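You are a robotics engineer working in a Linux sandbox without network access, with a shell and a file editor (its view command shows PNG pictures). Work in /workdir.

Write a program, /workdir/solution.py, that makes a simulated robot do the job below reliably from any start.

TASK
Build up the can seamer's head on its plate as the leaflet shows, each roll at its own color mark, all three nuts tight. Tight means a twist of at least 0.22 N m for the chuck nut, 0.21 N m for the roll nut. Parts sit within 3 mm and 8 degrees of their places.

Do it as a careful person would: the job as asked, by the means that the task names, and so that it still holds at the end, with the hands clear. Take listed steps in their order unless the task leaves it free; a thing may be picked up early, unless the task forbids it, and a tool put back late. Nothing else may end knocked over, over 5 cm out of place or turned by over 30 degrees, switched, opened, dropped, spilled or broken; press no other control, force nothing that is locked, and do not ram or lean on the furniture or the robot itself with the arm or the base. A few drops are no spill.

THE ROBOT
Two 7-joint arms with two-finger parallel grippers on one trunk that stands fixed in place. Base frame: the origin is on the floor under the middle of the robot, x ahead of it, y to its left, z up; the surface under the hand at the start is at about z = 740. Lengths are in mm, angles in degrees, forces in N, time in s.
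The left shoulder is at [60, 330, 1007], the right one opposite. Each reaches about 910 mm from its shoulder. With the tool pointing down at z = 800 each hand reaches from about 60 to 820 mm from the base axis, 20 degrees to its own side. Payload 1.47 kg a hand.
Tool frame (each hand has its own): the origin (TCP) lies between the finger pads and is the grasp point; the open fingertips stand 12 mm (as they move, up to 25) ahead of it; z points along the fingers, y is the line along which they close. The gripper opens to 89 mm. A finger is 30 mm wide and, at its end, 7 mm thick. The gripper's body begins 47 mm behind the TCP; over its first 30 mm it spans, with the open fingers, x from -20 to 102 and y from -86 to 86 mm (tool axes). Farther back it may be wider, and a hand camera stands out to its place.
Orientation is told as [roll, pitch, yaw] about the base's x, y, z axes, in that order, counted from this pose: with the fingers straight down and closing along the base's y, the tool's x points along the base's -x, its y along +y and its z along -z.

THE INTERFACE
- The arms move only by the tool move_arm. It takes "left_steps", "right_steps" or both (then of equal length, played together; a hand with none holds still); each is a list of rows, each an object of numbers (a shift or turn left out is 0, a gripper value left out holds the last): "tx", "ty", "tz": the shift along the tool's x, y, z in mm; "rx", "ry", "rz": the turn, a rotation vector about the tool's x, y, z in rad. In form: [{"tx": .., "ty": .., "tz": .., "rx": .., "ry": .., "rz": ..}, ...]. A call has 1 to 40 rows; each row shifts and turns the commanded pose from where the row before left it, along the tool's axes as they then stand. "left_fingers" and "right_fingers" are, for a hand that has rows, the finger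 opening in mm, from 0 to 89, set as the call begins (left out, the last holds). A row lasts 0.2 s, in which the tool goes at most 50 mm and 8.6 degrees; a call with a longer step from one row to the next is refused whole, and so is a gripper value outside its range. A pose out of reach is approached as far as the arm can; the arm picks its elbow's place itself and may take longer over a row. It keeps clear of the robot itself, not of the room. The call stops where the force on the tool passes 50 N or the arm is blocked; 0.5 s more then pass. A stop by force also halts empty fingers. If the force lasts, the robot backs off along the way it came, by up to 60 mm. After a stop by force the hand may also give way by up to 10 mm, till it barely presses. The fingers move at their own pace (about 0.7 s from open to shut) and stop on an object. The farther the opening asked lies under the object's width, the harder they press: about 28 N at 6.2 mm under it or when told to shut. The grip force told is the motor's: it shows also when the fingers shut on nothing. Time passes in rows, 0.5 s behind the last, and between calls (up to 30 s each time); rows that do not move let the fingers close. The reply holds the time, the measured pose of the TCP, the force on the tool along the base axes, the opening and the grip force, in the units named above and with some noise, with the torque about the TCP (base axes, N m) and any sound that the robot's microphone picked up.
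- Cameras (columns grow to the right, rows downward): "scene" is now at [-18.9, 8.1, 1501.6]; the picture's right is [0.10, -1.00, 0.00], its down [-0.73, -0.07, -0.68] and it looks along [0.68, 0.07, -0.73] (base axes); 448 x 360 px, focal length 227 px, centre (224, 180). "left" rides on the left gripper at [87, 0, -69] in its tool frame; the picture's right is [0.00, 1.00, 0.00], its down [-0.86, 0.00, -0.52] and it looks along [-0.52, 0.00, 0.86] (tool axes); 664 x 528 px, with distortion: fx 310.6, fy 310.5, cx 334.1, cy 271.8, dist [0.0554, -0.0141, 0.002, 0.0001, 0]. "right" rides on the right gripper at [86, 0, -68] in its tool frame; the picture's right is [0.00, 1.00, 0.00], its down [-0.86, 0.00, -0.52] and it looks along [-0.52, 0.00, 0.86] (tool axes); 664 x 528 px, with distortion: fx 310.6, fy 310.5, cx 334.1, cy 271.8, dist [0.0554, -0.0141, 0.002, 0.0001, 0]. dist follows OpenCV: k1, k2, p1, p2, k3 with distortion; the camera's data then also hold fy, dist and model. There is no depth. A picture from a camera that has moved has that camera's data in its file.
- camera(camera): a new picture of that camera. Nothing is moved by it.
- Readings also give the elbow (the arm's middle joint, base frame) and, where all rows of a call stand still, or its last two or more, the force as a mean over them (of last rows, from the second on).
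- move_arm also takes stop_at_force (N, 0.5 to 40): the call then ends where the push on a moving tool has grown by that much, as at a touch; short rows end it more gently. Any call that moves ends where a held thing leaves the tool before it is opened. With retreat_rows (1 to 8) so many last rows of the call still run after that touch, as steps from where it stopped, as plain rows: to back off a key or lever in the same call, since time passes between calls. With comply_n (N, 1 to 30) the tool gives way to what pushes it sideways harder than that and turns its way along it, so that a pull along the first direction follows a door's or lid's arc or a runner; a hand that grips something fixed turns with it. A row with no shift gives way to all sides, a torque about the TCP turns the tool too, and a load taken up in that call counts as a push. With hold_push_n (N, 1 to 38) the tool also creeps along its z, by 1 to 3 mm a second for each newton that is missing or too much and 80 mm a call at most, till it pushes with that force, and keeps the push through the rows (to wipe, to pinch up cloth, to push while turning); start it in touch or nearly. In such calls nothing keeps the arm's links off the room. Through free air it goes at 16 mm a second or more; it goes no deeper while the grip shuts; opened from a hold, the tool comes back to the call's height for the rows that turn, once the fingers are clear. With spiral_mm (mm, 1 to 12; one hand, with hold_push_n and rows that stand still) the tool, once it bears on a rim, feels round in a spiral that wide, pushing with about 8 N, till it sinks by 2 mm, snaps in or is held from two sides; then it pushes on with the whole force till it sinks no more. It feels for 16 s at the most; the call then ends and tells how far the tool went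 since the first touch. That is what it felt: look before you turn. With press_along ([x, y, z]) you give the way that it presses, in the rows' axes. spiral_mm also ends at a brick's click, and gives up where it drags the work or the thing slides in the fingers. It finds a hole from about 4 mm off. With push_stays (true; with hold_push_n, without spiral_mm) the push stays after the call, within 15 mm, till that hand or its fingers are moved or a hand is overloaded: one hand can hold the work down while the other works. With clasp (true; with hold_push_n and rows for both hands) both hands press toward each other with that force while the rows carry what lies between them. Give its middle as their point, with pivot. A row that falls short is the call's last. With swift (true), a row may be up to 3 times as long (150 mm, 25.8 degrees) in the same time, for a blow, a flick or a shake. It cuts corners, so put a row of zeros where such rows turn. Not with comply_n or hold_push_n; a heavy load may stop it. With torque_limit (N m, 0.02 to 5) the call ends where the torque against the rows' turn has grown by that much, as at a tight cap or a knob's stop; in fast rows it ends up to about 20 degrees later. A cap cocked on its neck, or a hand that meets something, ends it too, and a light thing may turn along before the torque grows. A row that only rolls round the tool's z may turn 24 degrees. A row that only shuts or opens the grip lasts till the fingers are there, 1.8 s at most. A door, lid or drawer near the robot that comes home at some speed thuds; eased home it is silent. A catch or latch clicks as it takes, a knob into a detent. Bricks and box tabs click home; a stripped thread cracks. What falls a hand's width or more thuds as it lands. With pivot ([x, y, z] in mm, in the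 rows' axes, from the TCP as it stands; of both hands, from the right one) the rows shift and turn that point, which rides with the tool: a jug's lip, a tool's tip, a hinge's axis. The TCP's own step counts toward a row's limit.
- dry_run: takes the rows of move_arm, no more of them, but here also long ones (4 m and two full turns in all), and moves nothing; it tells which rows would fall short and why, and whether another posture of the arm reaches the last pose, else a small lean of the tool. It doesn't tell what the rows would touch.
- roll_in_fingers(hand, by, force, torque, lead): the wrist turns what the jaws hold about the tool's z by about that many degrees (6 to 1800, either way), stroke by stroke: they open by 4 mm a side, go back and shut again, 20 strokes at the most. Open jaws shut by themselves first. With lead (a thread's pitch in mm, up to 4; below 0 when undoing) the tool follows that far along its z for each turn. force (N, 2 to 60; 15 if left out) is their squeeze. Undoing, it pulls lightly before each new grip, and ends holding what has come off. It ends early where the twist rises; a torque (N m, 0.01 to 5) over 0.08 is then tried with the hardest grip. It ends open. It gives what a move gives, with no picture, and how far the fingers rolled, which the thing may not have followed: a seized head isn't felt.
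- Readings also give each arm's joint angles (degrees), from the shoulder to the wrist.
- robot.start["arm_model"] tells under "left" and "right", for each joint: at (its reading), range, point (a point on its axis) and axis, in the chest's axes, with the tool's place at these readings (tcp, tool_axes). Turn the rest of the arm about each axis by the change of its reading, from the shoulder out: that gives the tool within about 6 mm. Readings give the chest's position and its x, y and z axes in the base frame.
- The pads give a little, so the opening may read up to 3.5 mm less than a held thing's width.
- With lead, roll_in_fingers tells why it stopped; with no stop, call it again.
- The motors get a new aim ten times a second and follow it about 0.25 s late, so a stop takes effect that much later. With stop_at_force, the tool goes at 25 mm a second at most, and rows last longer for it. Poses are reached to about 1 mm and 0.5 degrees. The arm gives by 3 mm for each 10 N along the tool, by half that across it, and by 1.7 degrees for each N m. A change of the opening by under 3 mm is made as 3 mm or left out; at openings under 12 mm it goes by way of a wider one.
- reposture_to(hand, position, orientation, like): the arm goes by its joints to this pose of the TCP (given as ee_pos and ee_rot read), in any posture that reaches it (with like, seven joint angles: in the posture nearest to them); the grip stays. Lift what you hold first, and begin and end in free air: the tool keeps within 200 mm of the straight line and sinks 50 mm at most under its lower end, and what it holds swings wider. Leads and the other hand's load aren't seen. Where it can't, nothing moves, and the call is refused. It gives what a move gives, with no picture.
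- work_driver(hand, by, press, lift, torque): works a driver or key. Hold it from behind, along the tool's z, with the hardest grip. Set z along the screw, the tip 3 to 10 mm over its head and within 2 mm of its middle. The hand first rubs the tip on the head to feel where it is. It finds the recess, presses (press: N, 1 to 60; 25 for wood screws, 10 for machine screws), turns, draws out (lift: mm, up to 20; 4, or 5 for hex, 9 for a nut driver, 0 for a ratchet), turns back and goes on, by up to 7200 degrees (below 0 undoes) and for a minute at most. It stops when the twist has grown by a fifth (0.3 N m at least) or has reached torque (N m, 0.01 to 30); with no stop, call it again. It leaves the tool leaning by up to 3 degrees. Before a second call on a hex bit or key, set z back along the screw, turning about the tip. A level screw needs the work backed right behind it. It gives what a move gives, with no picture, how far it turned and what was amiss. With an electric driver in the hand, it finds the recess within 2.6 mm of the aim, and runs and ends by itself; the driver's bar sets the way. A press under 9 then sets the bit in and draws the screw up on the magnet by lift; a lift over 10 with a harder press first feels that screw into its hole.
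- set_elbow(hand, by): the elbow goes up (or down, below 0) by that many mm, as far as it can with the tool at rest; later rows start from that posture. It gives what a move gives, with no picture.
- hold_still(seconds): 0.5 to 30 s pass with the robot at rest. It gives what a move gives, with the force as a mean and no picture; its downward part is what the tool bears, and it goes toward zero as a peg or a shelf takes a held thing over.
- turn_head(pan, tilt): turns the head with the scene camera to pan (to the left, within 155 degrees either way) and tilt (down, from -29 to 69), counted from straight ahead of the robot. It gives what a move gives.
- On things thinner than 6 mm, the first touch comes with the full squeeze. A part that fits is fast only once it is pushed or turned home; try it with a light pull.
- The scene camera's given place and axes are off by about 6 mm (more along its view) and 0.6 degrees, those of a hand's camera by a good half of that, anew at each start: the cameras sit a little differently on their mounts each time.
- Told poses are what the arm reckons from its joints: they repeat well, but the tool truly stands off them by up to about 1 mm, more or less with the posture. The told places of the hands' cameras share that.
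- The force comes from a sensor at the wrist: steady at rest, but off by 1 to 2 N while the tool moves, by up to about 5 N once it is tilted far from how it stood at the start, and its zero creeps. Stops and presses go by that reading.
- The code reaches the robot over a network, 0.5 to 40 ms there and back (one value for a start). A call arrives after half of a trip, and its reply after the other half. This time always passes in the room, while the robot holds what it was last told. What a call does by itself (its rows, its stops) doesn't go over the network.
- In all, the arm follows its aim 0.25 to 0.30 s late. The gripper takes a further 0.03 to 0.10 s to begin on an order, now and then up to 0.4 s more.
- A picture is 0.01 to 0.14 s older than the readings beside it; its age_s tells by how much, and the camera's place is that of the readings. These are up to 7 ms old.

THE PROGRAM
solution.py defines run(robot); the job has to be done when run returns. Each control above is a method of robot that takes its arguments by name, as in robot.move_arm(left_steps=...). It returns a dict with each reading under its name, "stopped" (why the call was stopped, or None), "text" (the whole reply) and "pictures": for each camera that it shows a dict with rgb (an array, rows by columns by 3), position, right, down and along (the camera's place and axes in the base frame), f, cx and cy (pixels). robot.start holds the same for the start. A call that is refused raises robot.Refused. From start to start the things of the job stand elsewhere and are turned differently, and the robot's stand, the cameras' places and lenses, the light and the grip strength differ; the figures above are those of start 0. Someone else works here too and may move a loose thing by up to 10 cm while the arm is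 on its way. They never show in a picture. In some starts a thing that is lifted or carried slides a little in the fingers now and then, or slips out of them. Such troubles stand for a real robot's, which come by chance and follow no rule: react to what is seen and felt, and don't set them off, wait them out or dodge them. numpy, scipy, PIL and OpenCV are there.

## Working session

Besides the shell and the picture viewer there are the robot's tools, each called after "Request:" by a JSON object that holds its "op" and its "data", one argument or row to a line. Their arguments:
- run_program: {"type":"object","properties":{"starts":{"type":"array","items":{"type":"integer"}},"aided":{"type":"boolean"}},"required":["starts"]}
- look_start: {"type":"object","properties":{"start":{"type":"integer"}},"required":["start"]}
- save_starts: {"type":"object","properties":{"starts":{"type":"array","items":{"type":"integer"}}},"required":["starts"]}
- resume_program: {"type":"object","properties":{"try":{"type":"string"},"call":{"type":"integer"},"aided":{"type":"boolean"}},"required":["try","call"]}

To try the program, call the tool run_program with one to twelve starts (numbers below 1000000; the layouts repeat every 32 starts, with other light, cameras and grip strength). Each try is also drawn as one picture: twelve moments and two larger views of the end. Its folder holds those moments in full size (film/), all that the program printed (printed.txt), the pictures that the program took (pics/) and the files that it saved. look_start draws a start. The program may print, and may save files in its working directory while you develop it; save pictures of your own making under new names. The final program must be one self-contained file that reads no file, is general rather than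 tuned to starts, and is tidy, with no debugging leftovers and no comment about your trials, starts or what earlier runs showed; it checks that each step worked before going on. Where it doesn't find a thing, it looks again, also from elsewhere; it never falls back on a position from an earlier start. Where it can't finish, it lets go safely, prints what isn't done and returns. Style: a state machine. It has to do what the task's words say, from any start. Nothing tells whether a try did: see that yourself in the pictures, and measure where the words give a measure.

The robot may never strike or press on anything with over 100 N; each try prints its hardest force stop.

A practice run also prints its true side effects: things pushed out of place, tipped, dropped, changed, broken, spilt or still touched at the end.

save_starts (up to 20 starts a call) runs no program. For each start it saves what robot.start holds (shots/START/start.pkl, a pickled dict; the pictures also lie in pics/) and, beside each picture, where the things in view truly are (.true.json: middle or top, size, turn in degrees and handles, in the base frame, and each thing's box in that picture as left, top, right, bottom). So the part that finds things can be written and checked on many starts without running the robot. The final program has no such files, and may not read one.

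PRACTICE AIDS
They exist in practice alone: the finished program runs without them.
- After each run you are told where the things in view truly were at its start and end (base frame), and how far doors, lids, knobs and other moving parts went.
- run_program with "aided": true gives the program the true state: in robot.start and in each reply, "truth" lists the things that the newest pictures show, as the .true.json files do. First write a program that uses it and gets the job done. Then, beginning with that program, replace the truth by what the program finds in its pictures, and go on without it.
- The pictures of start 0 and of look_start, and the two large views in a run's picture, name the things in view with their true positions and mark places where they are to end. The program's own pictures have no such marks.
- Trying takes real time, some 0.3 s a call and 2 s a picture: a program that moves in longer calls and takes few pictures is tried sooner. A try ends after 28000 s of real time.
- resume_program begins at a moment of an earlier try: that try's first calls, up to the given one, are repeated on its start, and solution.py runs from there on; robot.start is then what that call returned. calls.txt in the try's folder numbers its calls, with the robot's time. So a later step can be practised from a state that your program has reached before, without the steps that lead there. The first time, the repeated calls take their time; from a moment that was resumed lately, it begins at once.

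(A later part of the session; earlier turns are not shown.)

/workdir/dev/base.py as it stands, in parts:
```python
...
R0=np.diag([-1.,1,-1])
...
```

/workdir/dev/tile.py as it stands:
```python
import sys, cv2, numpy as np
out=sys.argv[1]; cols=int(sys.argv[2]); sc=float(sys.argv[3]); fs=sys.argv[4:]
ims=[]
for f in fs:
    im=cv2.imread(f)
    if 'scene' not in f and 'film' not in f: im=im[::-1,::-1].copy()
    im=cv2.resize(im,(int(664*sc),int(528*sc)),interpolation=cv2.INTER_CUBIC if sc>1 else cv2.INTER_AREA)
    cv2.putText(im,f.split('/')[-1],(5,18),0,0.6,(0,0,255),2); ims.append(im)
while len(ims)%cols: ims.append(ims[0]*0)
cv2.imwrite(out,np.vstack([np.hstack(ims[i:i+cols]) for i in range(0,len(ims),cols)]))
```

Request:
{"op": "run_program", "data": {
  "starts": [0]
}}

```text
start 0: the program ran to its end; ended at 139 s after 114 calls; force stops 0; side effects: none; picture: runs/004_start0/film.png
truly, at the start (base frame, mm): chuck spacer middle [524.0, -104.0, 749.0], turned 45.0 degrees; seaming chuck middle [564.0, -362.0, 748.0], turned 4.0 degrees; roll arm middle [429.0, 36.0, 770.0], turned -98.0 degrees; bronze bushing middle [636.0, 250.0, 751.0], turned -24.0 degrees; gold seaming roll middle [630.0, -192.0, 748.0], turned -147.0 degrees; thrust collar middle [441.0, 159.0, 744.0], turned 124.0 degrees; roll arm middle [750.0, -83.0, 770.0], turned -55.0 degrees; bronze bushing middle [545.0, -272.0, 751.0], turned -47.0 degrees; blue seaming roll middle [721.0, 134.0, 748.0], turned 19.0 degrees; thrust collar middle [675.0, -362.0, 744.0], turned -97.0 degrees; chuck nut middle [459.0, -159.0, 748.0], turned -26.0 degrees; roll nut middle [639.0, 373.0, 747.0], turned -62.0 degrees; roll nut middle [699.0, -190.0, 747.0],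 turned -44.0 degrees
truly, at the end (base frame, mm): chuck spacer middle [524.0, -104.0, 749.0], turned 45.0 degrees; seaming chuck middle [564.0, -362.0, 748.0], turned 4.0 degrees; roll arm middle [429.0, 36.0, 770.0], turned -98.0 degrees; bronze bushing middle [636.0, 250.0, 751.0], turned -24.0 degrees; gold seaming roll middle [630.0, -192.0, 748.0], turned -147.0 degrees; thrust collar middle [441.0, 159.0, 744.0], turned 124.0 degrees; roll arm middle [750.0, -83.0, 770.0], turned -55.0 degrees; bronze bushing middle [545.0, -272.0, 751.0], turned -47.0 degrees; blue seaming roll middle [721.0, 134.0, 748.0], turned 19.0 degrees; thrust collar middle [675.0, -362.0, 744.0], turned -97.0 degrees; chuck nut middle [459.0, -159.0, 748.0], turned -26.0 degrees; roll nut middle [639.0, 373.0, 747.0], turned -62.0 degrees; roll nut middle [699.0, -190.0, 747.0], turned -44.0 degrees
47.7, -130.4, 91.5, -37.8, 61.9, -135.7]  
go [ 551.2 -104.   835. ] right t 114.2 [551.1, -104.7, 833.7] [-0.4, -23.8, 0.1] F [0.2, 1.6, -0.2] T [-0.23, 0.03, -0.11] w 88.7 0.1 J [155.6, -24.5, -128.5, 125.7, -64.5, 30.6, -104.3]  
go [ 503.2 -104.   843.4] right t 116.0 [503.5, -104.1, 842.9] [-0.1, -48.8, 0.1] F [0.7, 2.7, 0.3] T [-0.27, 0.1, -0.31] w 88.7 0.0 J [151.5, -13.8, -119.3, 140.7, -114.7, 35.1, -48.6]  
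go [ 504. -104.  898.] right t 118.4 [503.2, -103.7, 898.2] [0.2, -0.3, 0.2] F [-0.1, 0.1, 0.0] T [-0.02, -0.02, -0.01] w 88.7 0.0 J [141.3, -26.5, -107.4, 116.0, -29.8, 58.8, -131.9]  
go [ 610. -192.  898.] right t 120.2 [609.9, -192.5, 898.2] [-0.2, 0.1, 0.0] F [-0.3, -0.1, -0.1] T [0.01, -0.04, -0.02] w 88.7 0.1 J [145.7, -37.8, -118.8, 97.6, -35.9, 66.9, -143.1]  
go [ 713.3 -192.   809.5] right t 122.0 [714.1, -192.2, 809.3] [-0.1, 2.9, 0.0] F [-0.2, -0.1, -0.2] T [0.0, -0.04, -0.01] w 88.7 0.0 J [165.8, -63.3, -129.8, 62.0, -44.5, 75.5, -149.4]  
go [ 657.2 -192.   835. ] right t 123.8 [656.7, -192.3, 835.5] [0.1, -23.7, -0.3] F [0.3, 1.6, -0.3] T [-0.22, 0.03, -0.1] w 88.7 0.1 J [148.5, -36.8, -130.7, 111.0, -63.5, 33.0, -121.8]  
go [ 609.2 -192.   843.4] right t 125.6 [609.2, -191.9, 842.8] [0.0, -49.1, 0.3] F [0.9, 2.6, 0.2] T [-0.26, 0.12, -0.3] w 88.7 0.1 J [145.3, -25.2, -130.3, 127.7, -127.4, 26.9, -56.7]  
go [ 610. -192.  898.] right t 128.0 [610.0, -191.4, 898.1] [0.0, -0.2, -0.3] F [-0.3, 0.2, -0.2] T [-0.03, -0.03, -0.01] w 88.7 0.0 J [146.0, -37.2, -119.4, 97.9, -35.3, 66.0, -143.1]  
go [ 544. -362.  898.] right t 130.0 [544.4, -362.1, 898.3] [-0.2, 0.1, 0.2] F [-0.2, 0.1, -0.1] T [-0.01, -0.02, -0.01] w 88.7 0.1 J [108.6, -22.7, -106.8, 118.6, -26.3, 57.5, -164.8]  
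go [ 647.3 -362.   809.5] right t 131.8 [647.7, -362.2, 809.7] [0.0, 3.1, 0.1] F [-0.3, -0.2, -0.3] T [0.03, -0.04, -0.01] w 88.7 0.1 J [137.2, -49.3, -127.2, 91.7, -42.1, 64.3, -158.5]  
go [ 591.2 -362.   835. ] right t 133.6 [590.7, -361.8, 834.9] [0.0, -23.8, -0.1] F [0.4, 1.6, -0.4] T [-0.23, 0.05, -0.1] w 88.7 0.0 J [116.9, -25.2, -124.2, 130.7, -56.3, 18.0, -142.5]  
go [ 543.2 -362.   843.4] right t 135.6 [543.3, -361.9, 842.9] [0.0, -49.2, -0.2] F [0.6, 2.7, 0.2] T [-0.27, 0.08, -0.32] w 88.7 0.1 J [96.2, -23.6, -106.8, 139.6, -157.7, 16.1, -46.2]  
go [ 544. -362.  898.] right t 139.1 [544.2, -362.3, 898.5] [0.0, -0.1, 0.2] F [-0.4, -0.1, -0.3] T [0.01, -0.05, -0.01] w 88.7 0.0 J [102.5, -51.8, -89.0, 115.7, -54.4, 75.1, -146.4]  
53.78663086891174
```

```bash
cd /workdir; head -c 5500 runs/004_start0/printed.txt; cd runs/004_start0/pics; F=($(ls *.png | grep -v ^000)); echo ${F[@]}; python3 ../../../dev/tile.py /workdir/pics/a.png 4 0.72 ${F[@]:0:14}; python3 ../../../dev/tile.py /workdir/pics/b.png 6 0.5 ${F[@]:14}
```

```text
{'stopped': None, 'text': 'left hand would fall short: row 1 (row 1: the arm is stretched; short by 109.0 mm and 0.0 degrees; no clear posture reaches the last pose from here)', 'left hand would fall short': 'row 1 (row 1: the arm is stretched; short by 109.0 mm and 0.0 degrees; no clear posture reaches the last pose from here)', 'pictures': {}}
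{'stopped': None, 'text': 'every row is in reach', 'every row is in reach': '', 'pictures': {}}
go [ 350 -400 1050] right t 1.9 [350.2, -400.2, 1050.0] [0.0, -0.1, 0.0] F [-0.1, 0.2, -0.1] T [-0.04, -0.01, 0.0] w 88.7 0.1 J [60.1, -61.0, -43.2, 131.5, -37.4, 98.9, -151.2]  
go [500  20 980] left t 3.4 [499.6, 19.3, 979.5] [0.1, 0.1, -0.1] F [-0.1, -0.1, -0.2] T [0.0, -0.01, 0.0] w 88.7 0.0 J [52.8, 13.4, -19.7, 99.0, 4.8, 68.5, -148.2]  
go [652.8  22.  924.9] left t 5.0 [644.8, 23.1, 928.2] [-0.2, 10.3, 0.0] F [0.0, 0.4, -0.5] T [-0.05, 0.02, 0.01] w 88.7 0.0 J [28.1, 65.4, -12.3, 20.7, 15.6, 103.6, -155.5]  
go [652.8  22.  924.9] left t 5.8 [644.5, 23.3, 927.6] [-0.2, 10.4, 0.1] F [0.2, 0.0, -0.1] T [0.0, 0.03, 0.01] w 88.7 0.1 J [28.1, 65.2, -12.2, 21.3, 15.5, 103.4, -155.6]  
go [621.2  22.  935.2] left t 7.4 [620.9, 22.0, 935.3] [0.2, -3.7, 0.1] F [0.2, -0.2, -0.1] T [0.02, 0.03, 0.0] w 88.7 0.0 J [41.8, 33.8, -17.3, 77.7, 8.3, 66.7, -155.4]  
go [621.2  22.  935.2] left t 8.6 [621.8, 22.1, 935.2] [-0.2, -4.2, 0.1] F [0.1, 0.2, 0.0] T [-0.04, 0.02, -0.01] w 88.7 0.1 J [41.8, 33.3, -17.3, 78.6, 8.3, 65.6, -155.5]  
go [593.7  22.  928.7] left t 10.0 [593.0, 22.4, 928.6] [0.2, -19.0, -0.3] F [-0.1, 0.0, 0.1] T [0.0, 0.01, 0.0] w 88.7 0.0 J [52.1, 20.5, -21.7, 104.2, -4.2, 40.7, -144.8]  
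go [593.7  22.  928.7] left t 11.2 [594.6, 22.2, 928.9] [-0.1, -19.0, 0.0] F [-0.2, 0.0, 0.0] T [-0.01, -0.01, 0.0] w 88.7 0.1 J [51.9, 20.6, -21.6, 104.1, -4.0, 40.6, -144.7]  
go [553.4  22.  920.1] left t 12.8 [553.4, 21.7, 920.0] [-0.2, -39.1, 0.3] F [-0.1, -0.1, 0.3] T [0.0, 0.03, 0.01] w 88.7 0.0 J [72.3, 12.6, -39.2, 124.5, -47.7, 19.0, -101.7]  
go [553.4  22.  920.1] left t 14.0 [553.3, 21.5, 920.0] [-0.2, -39.0, 0.2] F [0.2, -0.1, 0.2] T [0.0, 0.04, 0.01] w 88.7 0.0 J [72.3, 12.6, -39.1, 124.5, -47.7, 19.0, -101.7]  
go [622.1  46.1 932.7] left t 16.6 [622.0, 46.2, 932.3] [0.1, 1.0, 44.8] F [-0.2, -0.1, 0.0] T [0.02, -0.02, 0.0] w 88.7 0.1 J [43.4, 36.0, -24.5, 75.4, 15.7, 72.3, -117.1]  
go [622.1  46.1 932.7] left t 17.8 [622.0, 46.3, 933.5] [0.1, 0.9, 44.8] F [-0.3, 0.0, -0.1] T [0.0, -0.04, 0.0] w 88.7 0.2 J [43.4, 35.9, -24.5, 75.3, 15.7, 72.4, -117.0]  
go [598.8  22.8 937.3] left t 19.2 [599.3, 22.4, 936.9] [-0.1, -13.9, 45.1] F [0.1, 0.1, 0.1] T [-0.05, -0.01, -0.01] w 88.7 0.1 J [56.7, 31.6, -29.6, 85.0, 1.7, 63.4, -104.3]  
go [598.8  22.8 937.3] left t 20.4 [599.2, 23.1, 937.7] [0.3, -14.2, 45.0] F [-0.1, -0.1, 0.0] T [-0.01, -0.03, -0.01] w 88.7 0.1 J [56.8, 31.8, -29.7, 84.6, 1.4, 64.0, -104.1]  
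go [598.   56.  932.7] left t 22.6 [598.0, 55.4, 932.4] [-0.1, 1.1, 90.0] F [0.1, -0.4, -0.1] T [0.06, 0.01, 0.0] w 88.7 0.0 J [52.4, 31.2, -33.8, 85.7, 19.1, 68.3, -74.5]  
go [598.   56.  932.7] left t 23.8 [597.8, 56.4, 932.5] [-0.1, 1.0, 90.0] F [0.0, -0.3, -0.3] T [0.04, 0.01, 0.0] w 88.7 0.0 J [52.4, 31.1, -33.8, 85.9, 19.0, 68.2, -74.6]  
go [598.   18.1 946. ] left t 25.2 [597.7, 17.8, 945.7] [0.2, -13.9, 90.0] F [-0.2, 0.1, 0.0] T [-0.04, -0.06, -0.02] w 88.7 0.1 J [54.2, 43.9, -34.1, 63.3, 10.6, 85.0, -64.8]  
go [598.   18.1 946. ] left t 26.4 [597.7, 18.0, 946.7] [-0.3, -13.9, 90.1] F [-0.1, 0.1, 0.0] T [-0.06, -0.05, -0.01] w 88.7 0.1 J [54.6, 43.4, -34.3, 64.1, 10.3, 84.3, -64.6]  
go [577.6  42.4 952. ] left t 28.6 [577.7, 42.8, 951.7] [0.1, 0.8, 135.0] F [0.0, 0.2, -0.1] T [-0.04, 0.0, 0.0] w 88.7 0.1 J [61.8, 30.0, -42.7, 87.5, 21.5, 70.2, -29.2]  
go [577.6  42.4 952. ] left t 29.8 [577.8, 42.7, 951.8] [0.1, 0.7, 135.0] F [-0.1, -0.3, -0.2] T [0.05, -0.01, 0.0] w 88.7 0.1 J [61.8, 30.0, -42.7, 87.4, 21.5, 70.3, -29.2]  
go [569.2  22.  952. ] left t 32.0 [568.9, 21.3, 952.1] [-0.1, 1.1, 179.8] F [-0.2, 0.1, -0.2] T [-0.01, -0.02, 0.0] w 88.7 0.1 J [69.3, 33.5, -50.6, 86.4, 26.1, 71.7, 15.4]  
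go [569.2  22.  952. ] left t 33.2 [569.7, 22.4, 951.9] [0.4, 1.1, -179.7] F [0.0, 0.0, 0.3] T [0.01, 0.0, 0.0] w 88.7 0.0 J [69.2, 33.3, -50.6, 86.8, 26.4, 71.3, 15.5]  
go [577.6   1.6 952. ] left t 35.4 [577.2, 1.6, 952.2] [-0.2, 1.2, -135.1] F [-0.1, 0.0, -0.3] T [-0.01, -0.01, 0.0] w 88.7 0.1 J [70.8, 41.4, -56.8, 78.8, 33.3, 77.4, 58.8]  
go [577.6   1.6 952. ] left t 36.6 [577.9, 1.4, 952.4] [-0.2, 1.2, -135.2] F [0.0, 0.2, -0.4] T [-0.04, 0.0, -0.01] w 88.7 0.1 J [70.6, 41.6, -56.7, 78.5, 33.4, 77.5, 58.8]  
go [598.    9.8 936.7] left t 38.8 [597.8, 9.4, 935.8] [0.0, -9.2, -89.8] F [0.0, 0.2, -0.1] T [-0.02, 0.01, 0.01] w 88.7 0.0 J [68.7, 43.4, -60.0, 82.1, 47.2, 75.2, 94.4]  
go [598.    9.8 936.7] left t 40.0 [597.4, 10.4, 936.6] [0.0, -9.2, -89.8] F [0.0, -0.1, -0.2] T [0.03, 0.01, 0.0] w 88.7 0.2 J [68.7, 43.2, -60.1, 82.2, 47.1, 75.2, 94.3]  
go [591.6  29.7 936.9] left t 42.2 [592.4, 29.5, 937.4] [0.2, -18.7, -50.2] F [-0.2, 0.1, 0.0] T [0.0, 0.0, 0.01] w 88.7 0.1 J [84.8, 38.8, -71.4, 102.2, 56.0, 57.3, 123.8]  
go [591.6  29.7 936.9] left t 43.4 [591.6, 29.5, 936.5] [-0.1, -19.1, -50.1] F [-0.2, -0.3, -0.3] T [0.06, -0.01, 0.03] w 88.7 0.1 J [84.9, 38.4, -71.3, 102.8, 56.5, 56.9, 123.4]  
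go [619.9  -4.1 932.7] left t 45.0 [619.7, -3.4, 933.5] [0.1, 0.9, -50.1] F [0.1, 0.2, -0.2] T [-0.03, 0.01, 0.0] w 88.7 0.0 J [62.9, 55.1, -62.008_left.png 011_left.png 015_left.png 018_left.png 022_left.png 025_left.png 029_left.png 032_left.png 036_left.png 039_left.png 043_left.png 046_left.png 050_left.png 053_left.png 061_left.png 063_left.png 066_left.png 071_left.png 073_left.png 075_left.png 080_left.png 082_left.png 085_left.png 090_left.png 092_left.png 095_left.png 101_right.png 103_right.png 106_right.png 111_right.png 113_right.png 115_right.png 120_right.png 122_right.png 125_right.png 129_right.png 132_right.png 134_right.png
```

View /workdir/pics/a.png

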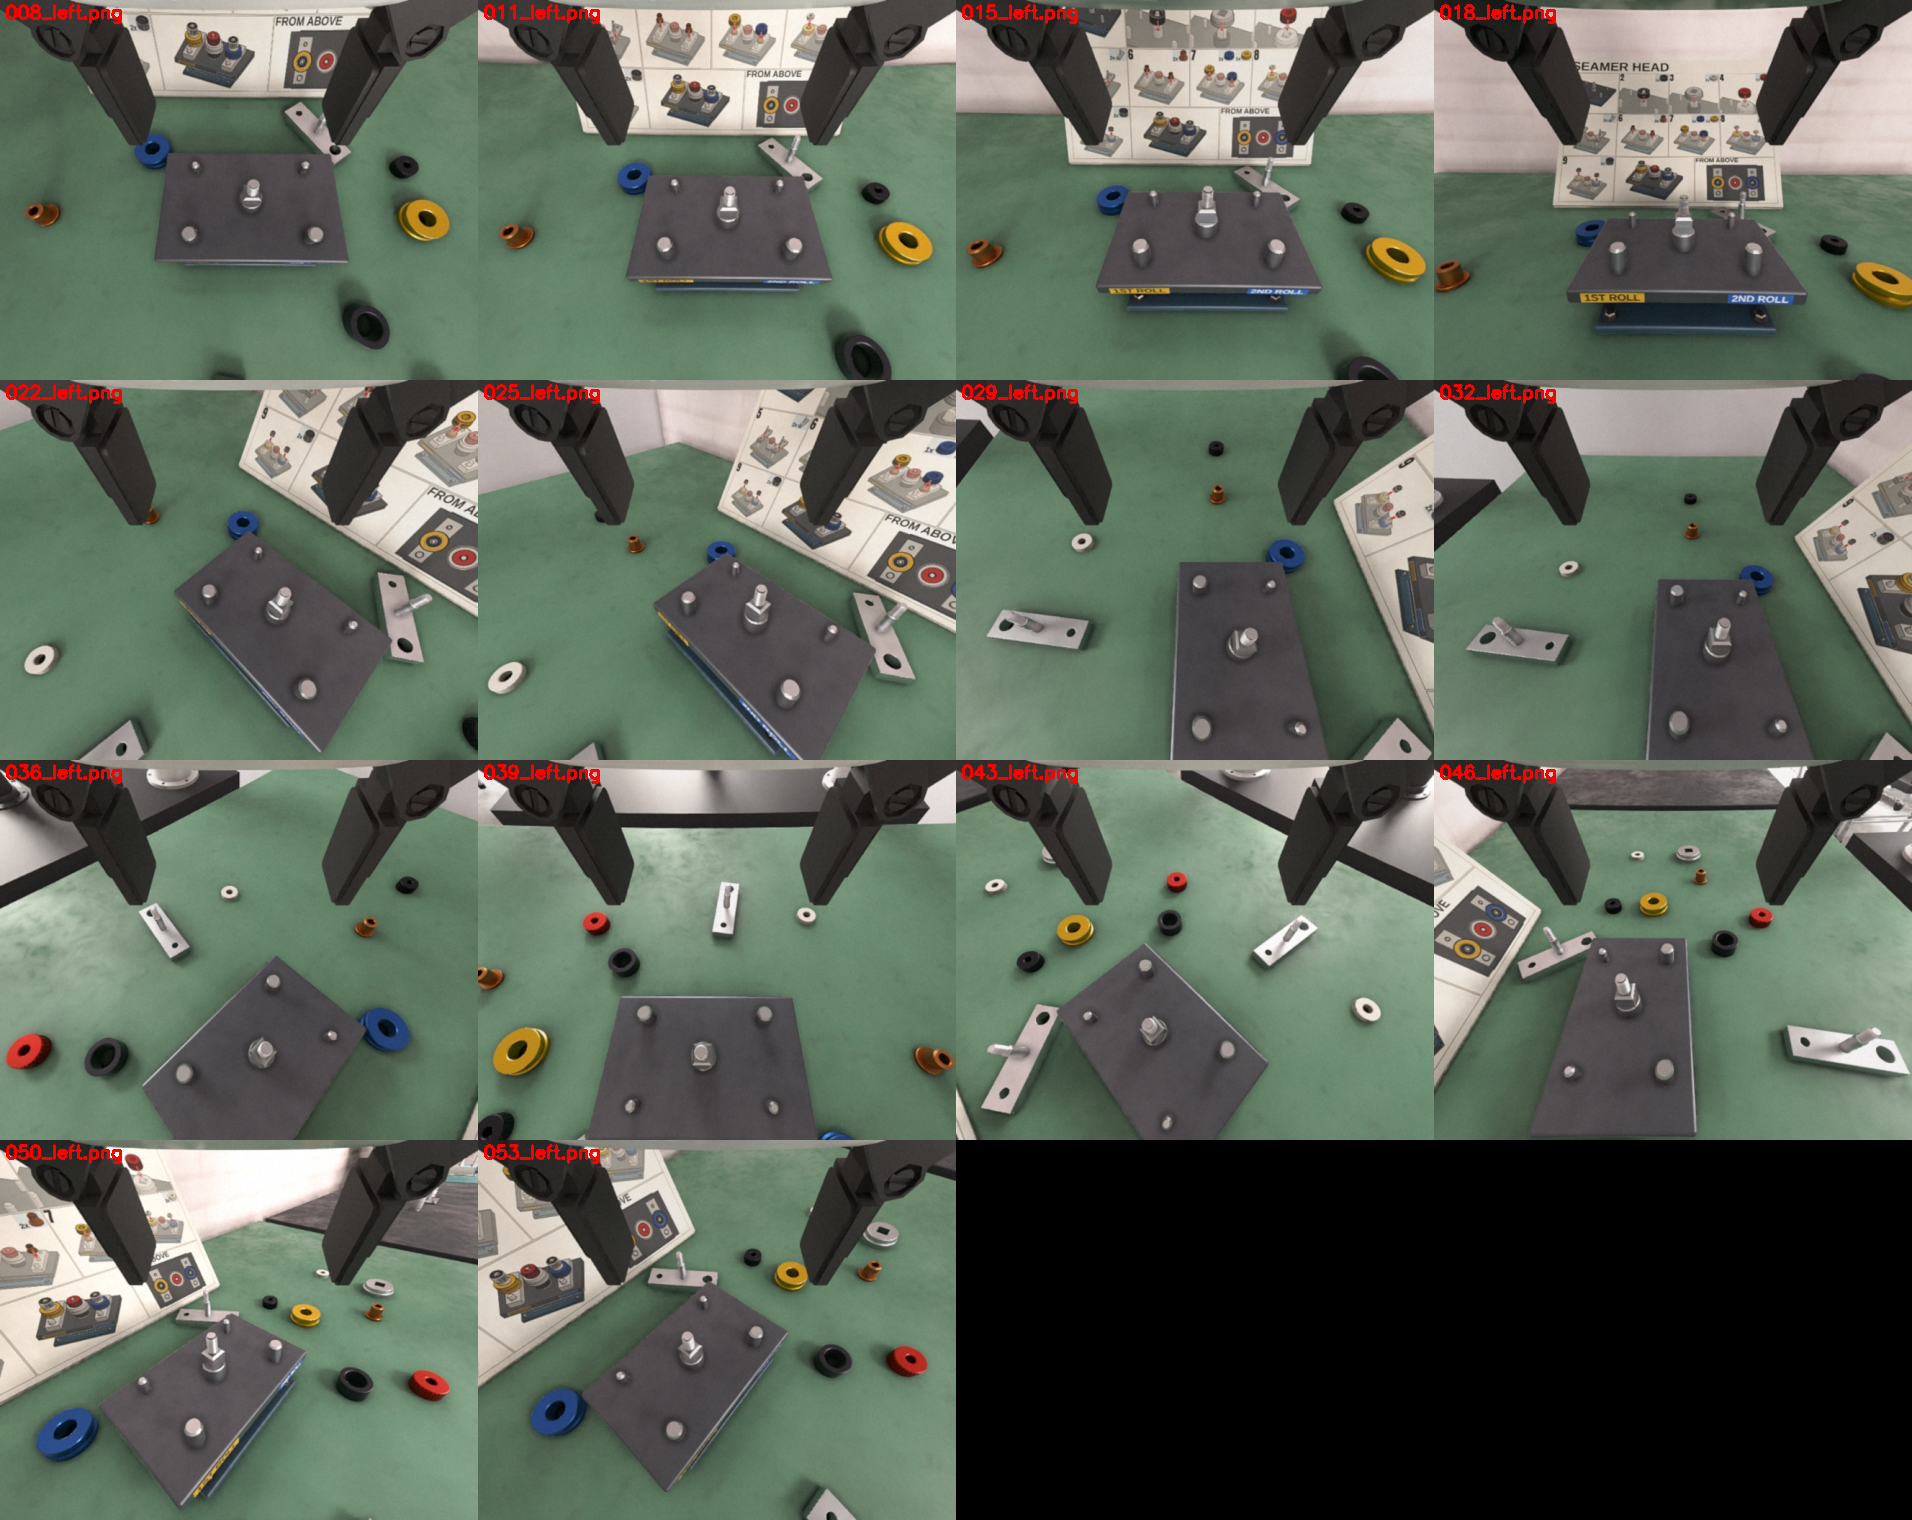

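View /workdir/pics/b.png

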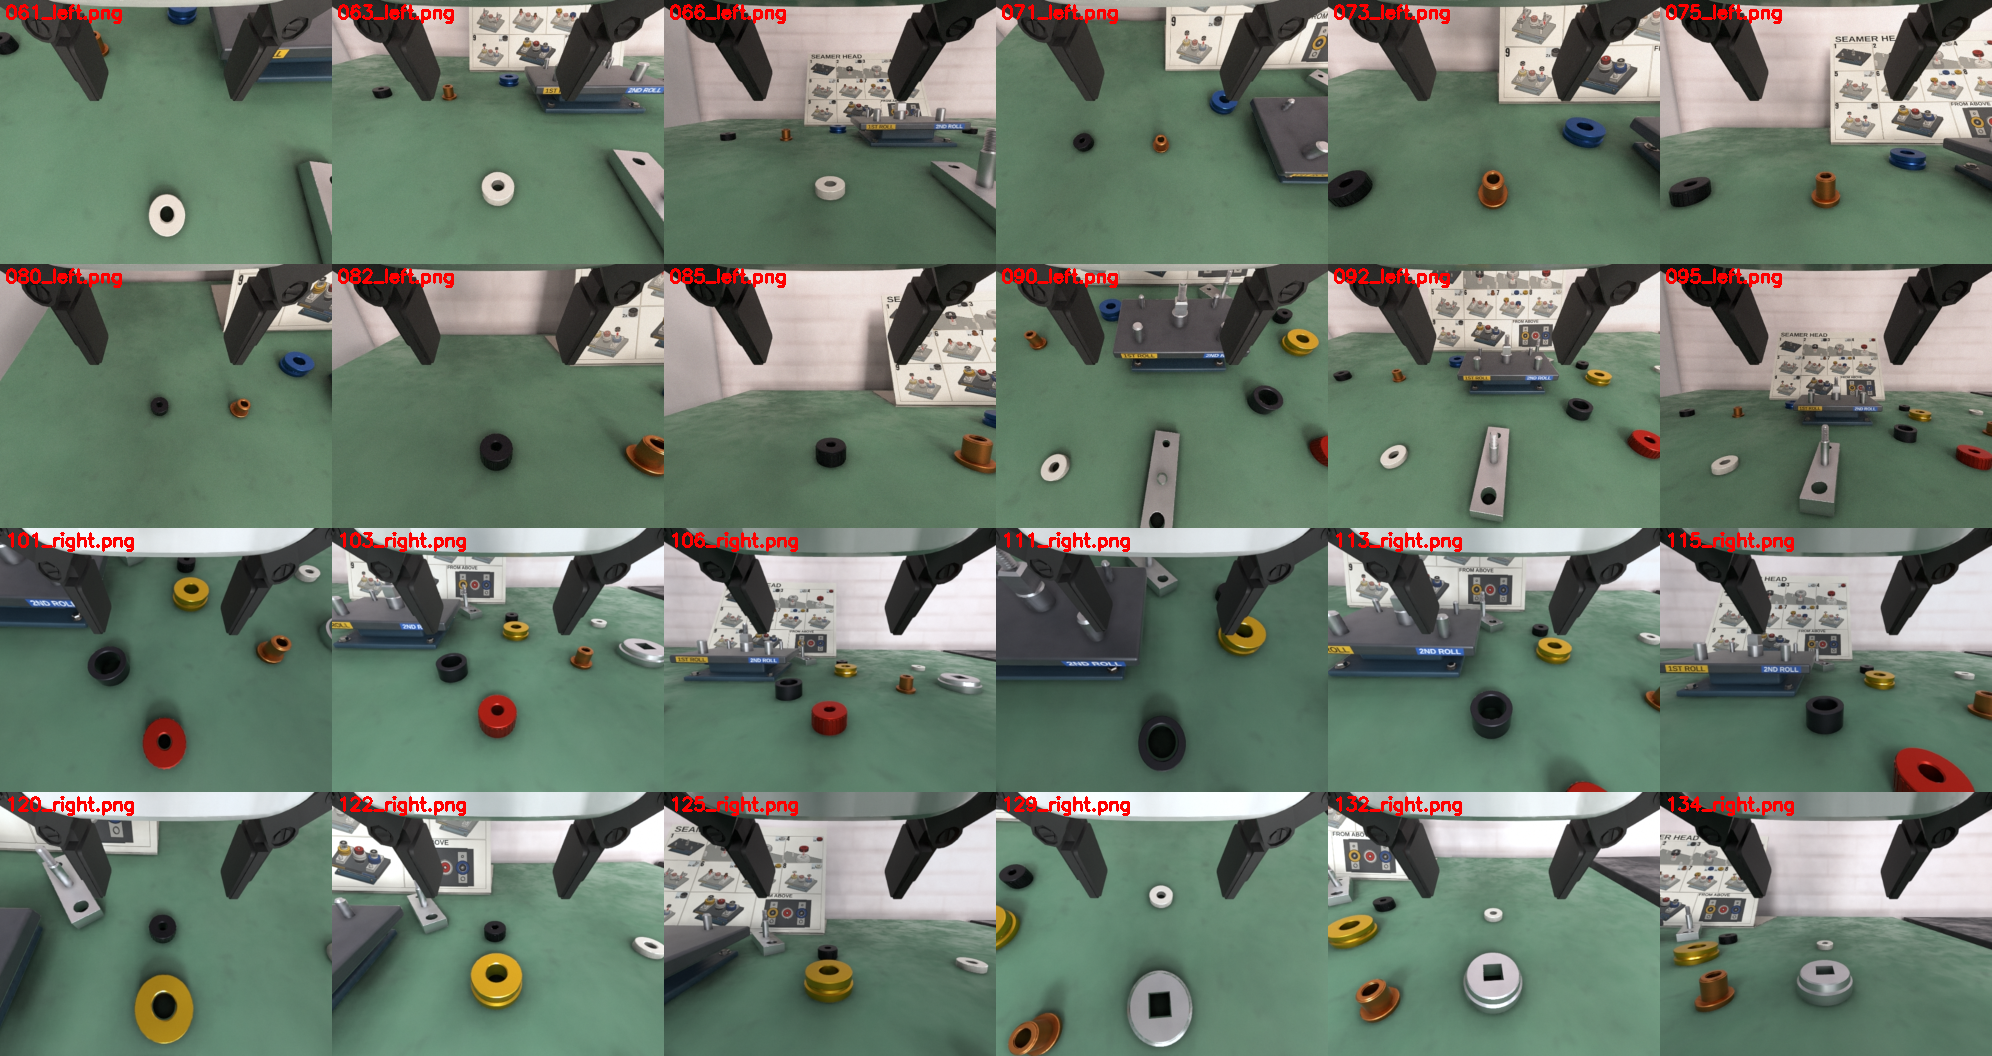

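```bash
cd /workdir; cat > dev/geo.py <<'E'
import numpy as np, cv2, json
from scipy.spatial.transform import Rotation as Rot
class View:
    def __init__(s,d,rgb,fix=None):
        s.rgb=rgb; s.d=d
        R=np.array([d['right'],d['down'],d['along']],float).T
        u,_,vt=np.linalg.svd(R); s.R0=u@vt; s.p0=np.array(d['position'],float)
        s.fx=d['f']; s.fy=d.get('fy',d['f']); s.cx=d['cx']; s.cy=d['cy']; s.k=np.array(d.get('dist',np.zeros(5)),float)
        s.set(np.zeros(6) if fix is None else fix)
    def set(s,fix):
        s.R=s.R0@Rot.from_rotvec(fix[3:6]).as_matrix(); s.p=s.p0+s.R0@fix[:3]
    def project(s,P):
        q=(np.asarray(P,float)-s.p)@s.R
        x=q[...,0]/q[...,2]; y=q[...,1]/q[...,2]; r2=x*x+y*y; k=s.k
        a=1+k[0]*r2+k[1]*r2*r2+k[4]*r2**3
        return np.stack([s.cx+s.fx*(x*a+2*k[2]*x*y+k[3]*(r2+2*x*x)), s.cy+s.fy*(y*a+k[2]*(r2+2*y*y)+2*k[3]*x*y)],-1)
    def ray(s,uv):
        K=np.array([[s.fx,0,s.cx],[0,s.fy,s.cy],[0,0,1]])
        n=cv2.undistortPoints(np.array(uv,float).reshape(-1,1,2),K,s.k).reshape(-1,2)
        d=np.c_[n,np.ones(len(n))]@s.R.T
        return d/np.linalg.norm(d,axis=1)[:,None]
    def on_z(s,uv,z):
        d=s.ray(uv); return s.p+d*((z-s.p[2])/d[:,2])[:,None]
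def load(f,fix=None):
    f=f.replace('.png','')
    return View(json.load(open(f+'.json')),cv2.imread(f+'.png')[:,:,::-1].copy(),fix)
def upright(v,C,half,n):
    """virtual camera at the same place looking at C, z up; returns image and mm/px"""
    C=np.array(C,float); a=C-v.p; D=np.linalg.norm(a); a/=D
    r=np.cross(a,[0,0,1.]); 
    if np.linalg.norm(r)<0.15: r=-v.R[:,0]-a*(a@-v.R[:,0])
    r/=np.linalg.norm(r); dn=np.cross(a,r)
    t=np.linspace(-half,half,n)
    P=C+t[None,:,None]*r+t[:,None,None]*dn
    uv=v.project(P).astype(np.float32)
    return cv2.remap(v.rgb,uv[...,0],uv[...,1],cv2.INTER_CUBIC)
E
cat > dev/crops.py <<'E'
from geo import *
D='/workdir/runs/004_start0/pics/'
L=[('061_left 063_left 066_left',(441,159,744),22),('071_left 073_left 075_left',(636,250,751),22),('080_left 082_left 085_left',(639,373,747),22),('101_right 103_right 106_right',(459,-159,748),25),('111_right 113_right 115_right',(524,-104,749),25),('120_right 122_right 125_right',(630,-192,748),30),('129_right 132_right 134_right',(564,-362,748),32),('090_left 092_left 095_left',(429,36,765),60)]
ims=[]
for fs,C,h in L:
    for f in fs.split():
        im=upright(load(D+f),C,h,320); im=(255*(im/255.)**0.7).astype(np.uint8); ims.append(im)
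cv2.imwrite('/workdir/pics/a.png',np.vstack([np.hstack(ims[i:i+6]) for i in range(0,24,6)])[:,:,::-1])
E
cd dev; python3 crops.py
```

```text
(no output)
```

View /workdir/pics/a.png

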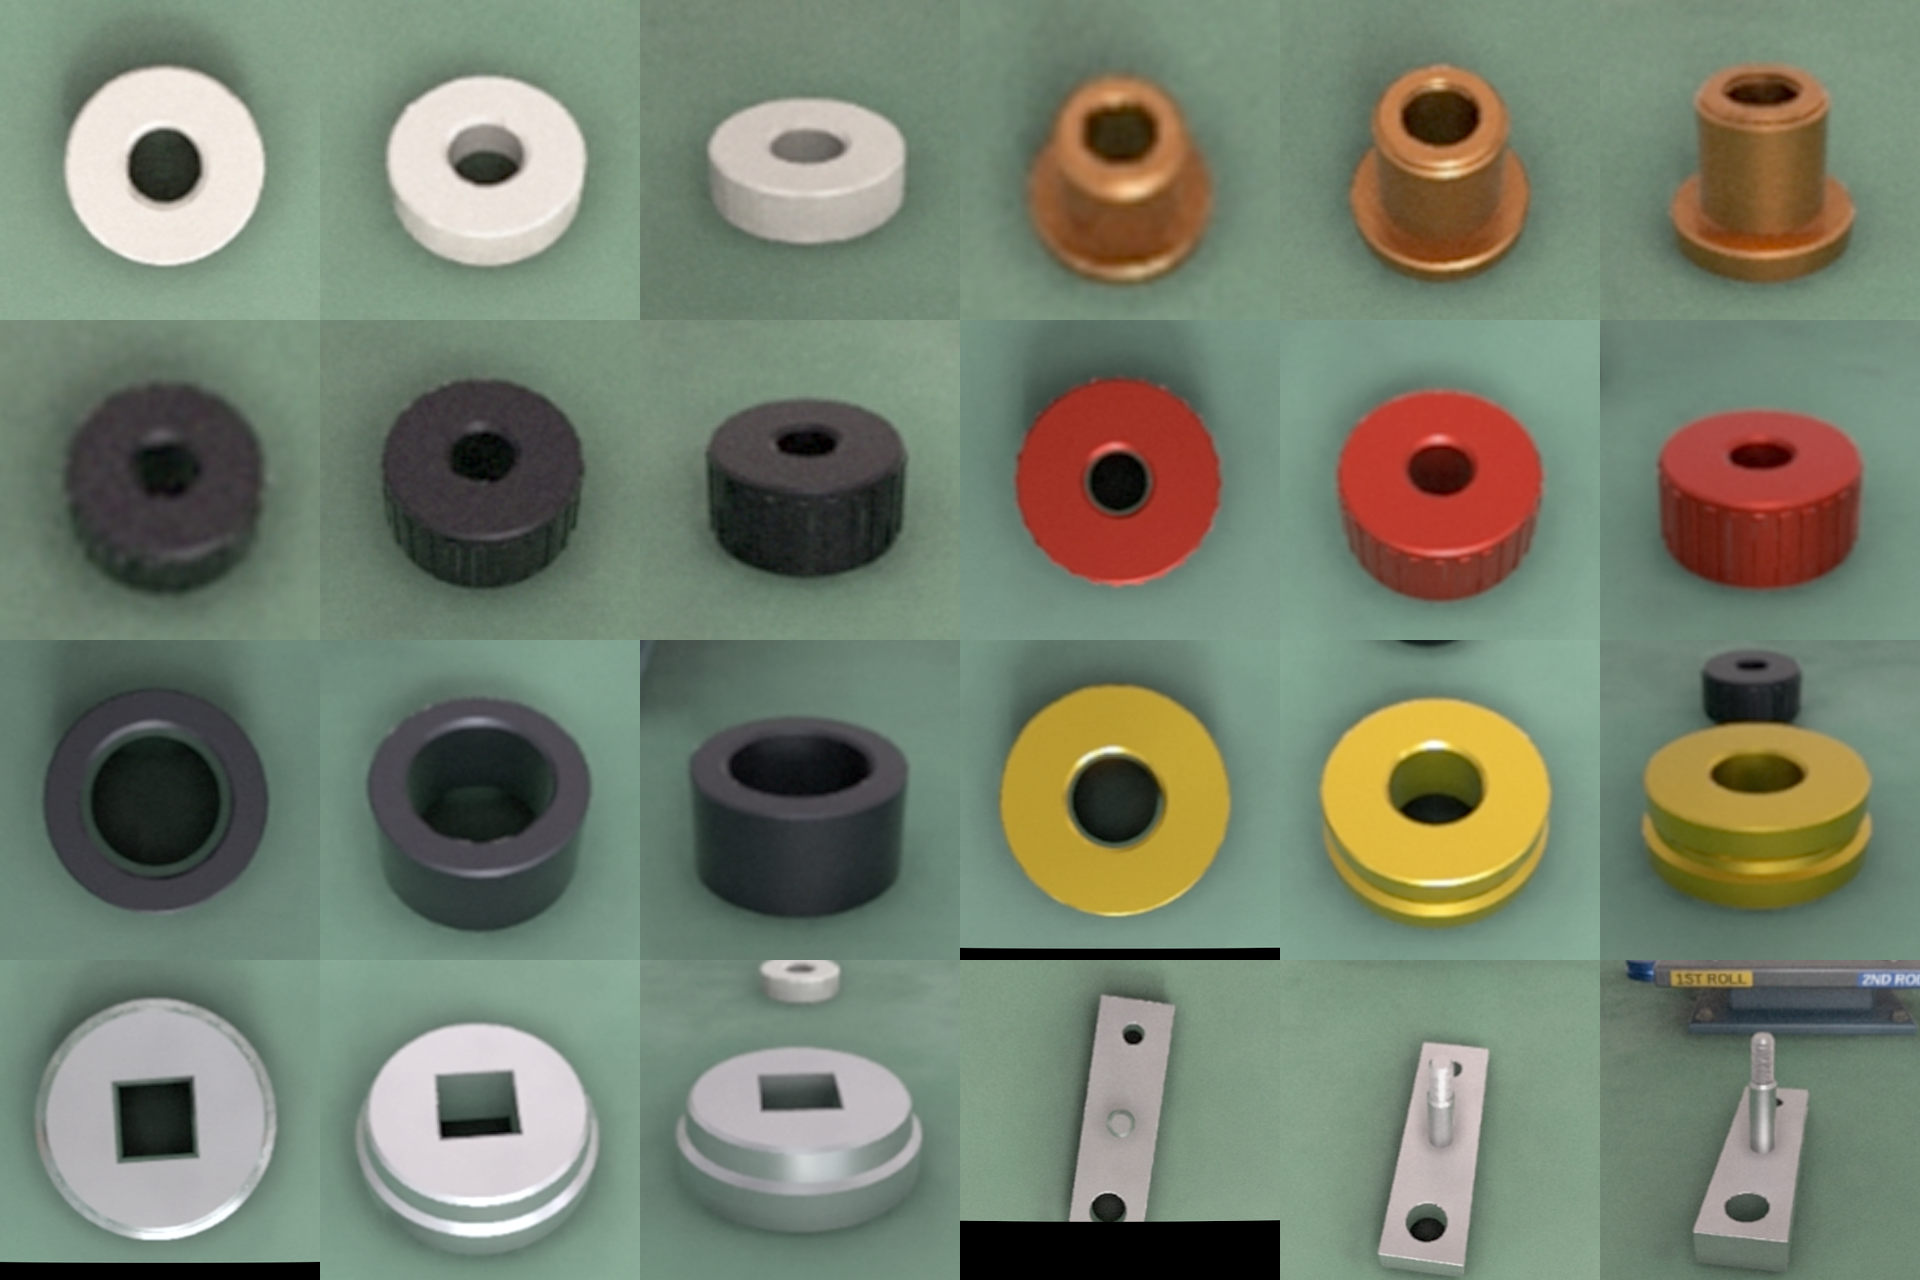

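```bash
cd /workdir/dev; cat > crops.py <<'E'
from geo import *
D='/workdir/runs/004_start0/pics/'; D3='/workdir/runs/003_start0/pics/'
ims=[]
for f in [D3+'011_left',D+'018_left',D+'011_left',D+'025_left',D+'029_left',D+'050_left']:
    ims.append(upright(load(f),(612,24,822),40,320))
for f,C,h in [(D3+'011_left',(570,84,805),25),(D+'018_left',(570,84,805),25),(D+'018_left',(645,84,805),25),(D+'011_left',(645,84,805),25),(D3+'022_left',(750,-83,775),40),(D3+'011_left',(428,36,785),25)]:
    ims.append(upright(load(f),C,h,320))
top=np.vstack([np.hstack(ims[i:i+6]) for i in range(0,12,6)])
a=cv2.imread(D3+'020_left.png')[::-1,::-1,::-1]; b=cv2.imread(D3+'022_left.png')[::-1,::-1,::-1]
c=[cv2.resize(a[170:255,250:470],(960,371),interpolation=cv2.INTER_CUBIC),cv2.resize(b[275:405,80:280],(571,371),interpolation=cv2.INTER_CUBIC),cv2.resize(a[245:355,0:115],(389,371),interpolation=cv2.INTER_CUBIC)]
cv2.imwrite('/workdir/pics/a.png',np.vstack([top,np.hstack(c)])[:,:,::-1])
E
python3 crops.py
```

```text
(no output)
```

View /workdir/pics/a.png

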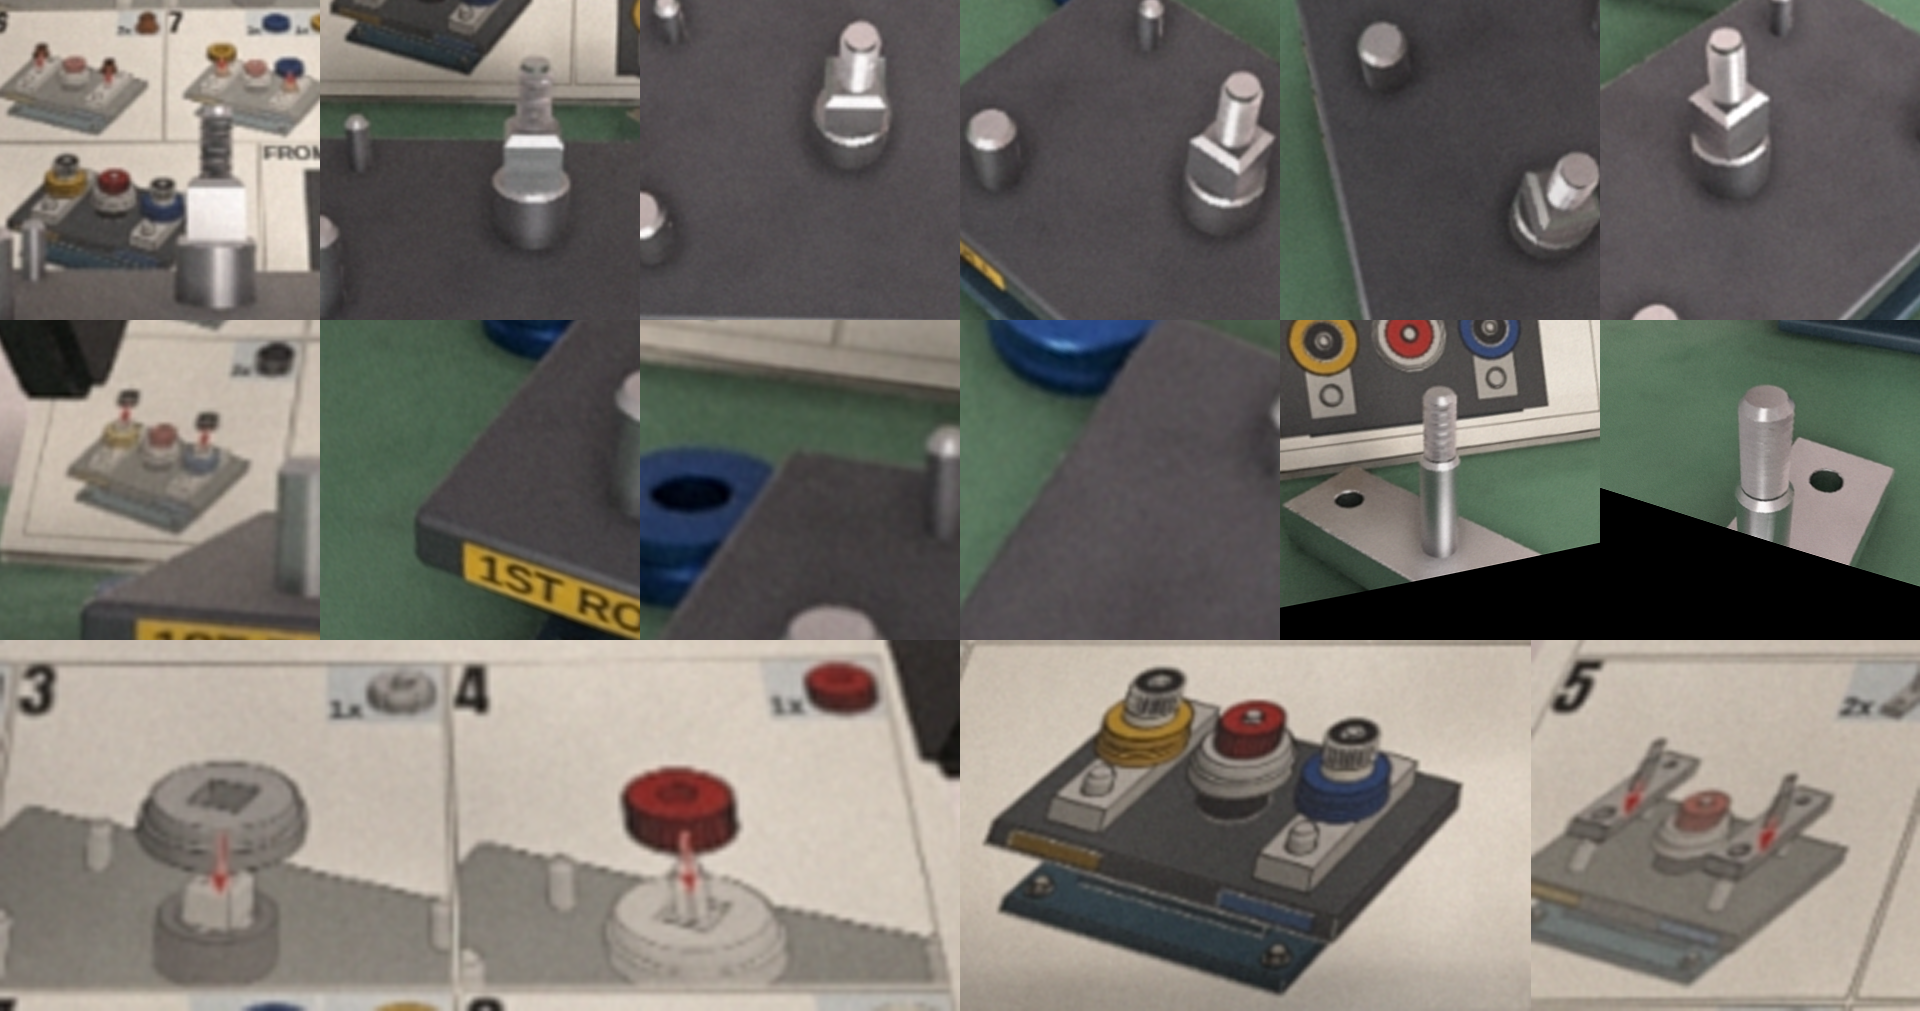

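```bash
cd /workdir/dev; cat > tri.py <<'E'
from geo import *
D3='/workdir/runs/003_start0/pics/'
A=load(D3+'004_left'); B=load(D3+'009_left'); C=load(D3+'011_left')
def px(p,ox,oy): return [663.5-(p[0]-ox+.5)/1.4, 527.5-(p[1]-oy+.5)/1.4]
a=[(1257,281),(1558,281),(1219,464),(1602,464),(1289,402),(1532,402),(1306,291),(1510,292),(1411,298)]
b=[(337,1066),(617,1066),(275,1192),(694,1193),(358,1116),(607,1117),(383,1055),(574,1056),(482,1025)]
c=[(1290,1061),(1530,1062),(1213,1100),(1614,1102),(1297,1042),(1524,1042),(1321,1040),(1494,1040),(1409,981)]
for i,(p,q,r) in enumerate(zip(a,b,c)):
    M=np.zeros((3,3));y=np.zeros(3)
    for v,uv in [(A,px(p,929,0)),(B,px(q,0,739))]+([(C,px(r,929,739))] if i>1 else []):
        d=v.ray([uv])[0]; N=np.eye(3)-np.outer(d,d); M+=N;y+=N@v.p
    print(np.linalg.solve(M,y).round(1))
E
python3 tri.py
```

```text
[699.  102.6 777.9]
[696.9 -86.1 779.3]
[580.2 101.3 781.1]
[580.  -83.4 780.7]
[601.8  65.8 805.9]
[601.2 -46.9 806. ]
[673.7  65.6 799.1]
[672.2 -48.7 799.4]
[638.7   9.  835.4]
```

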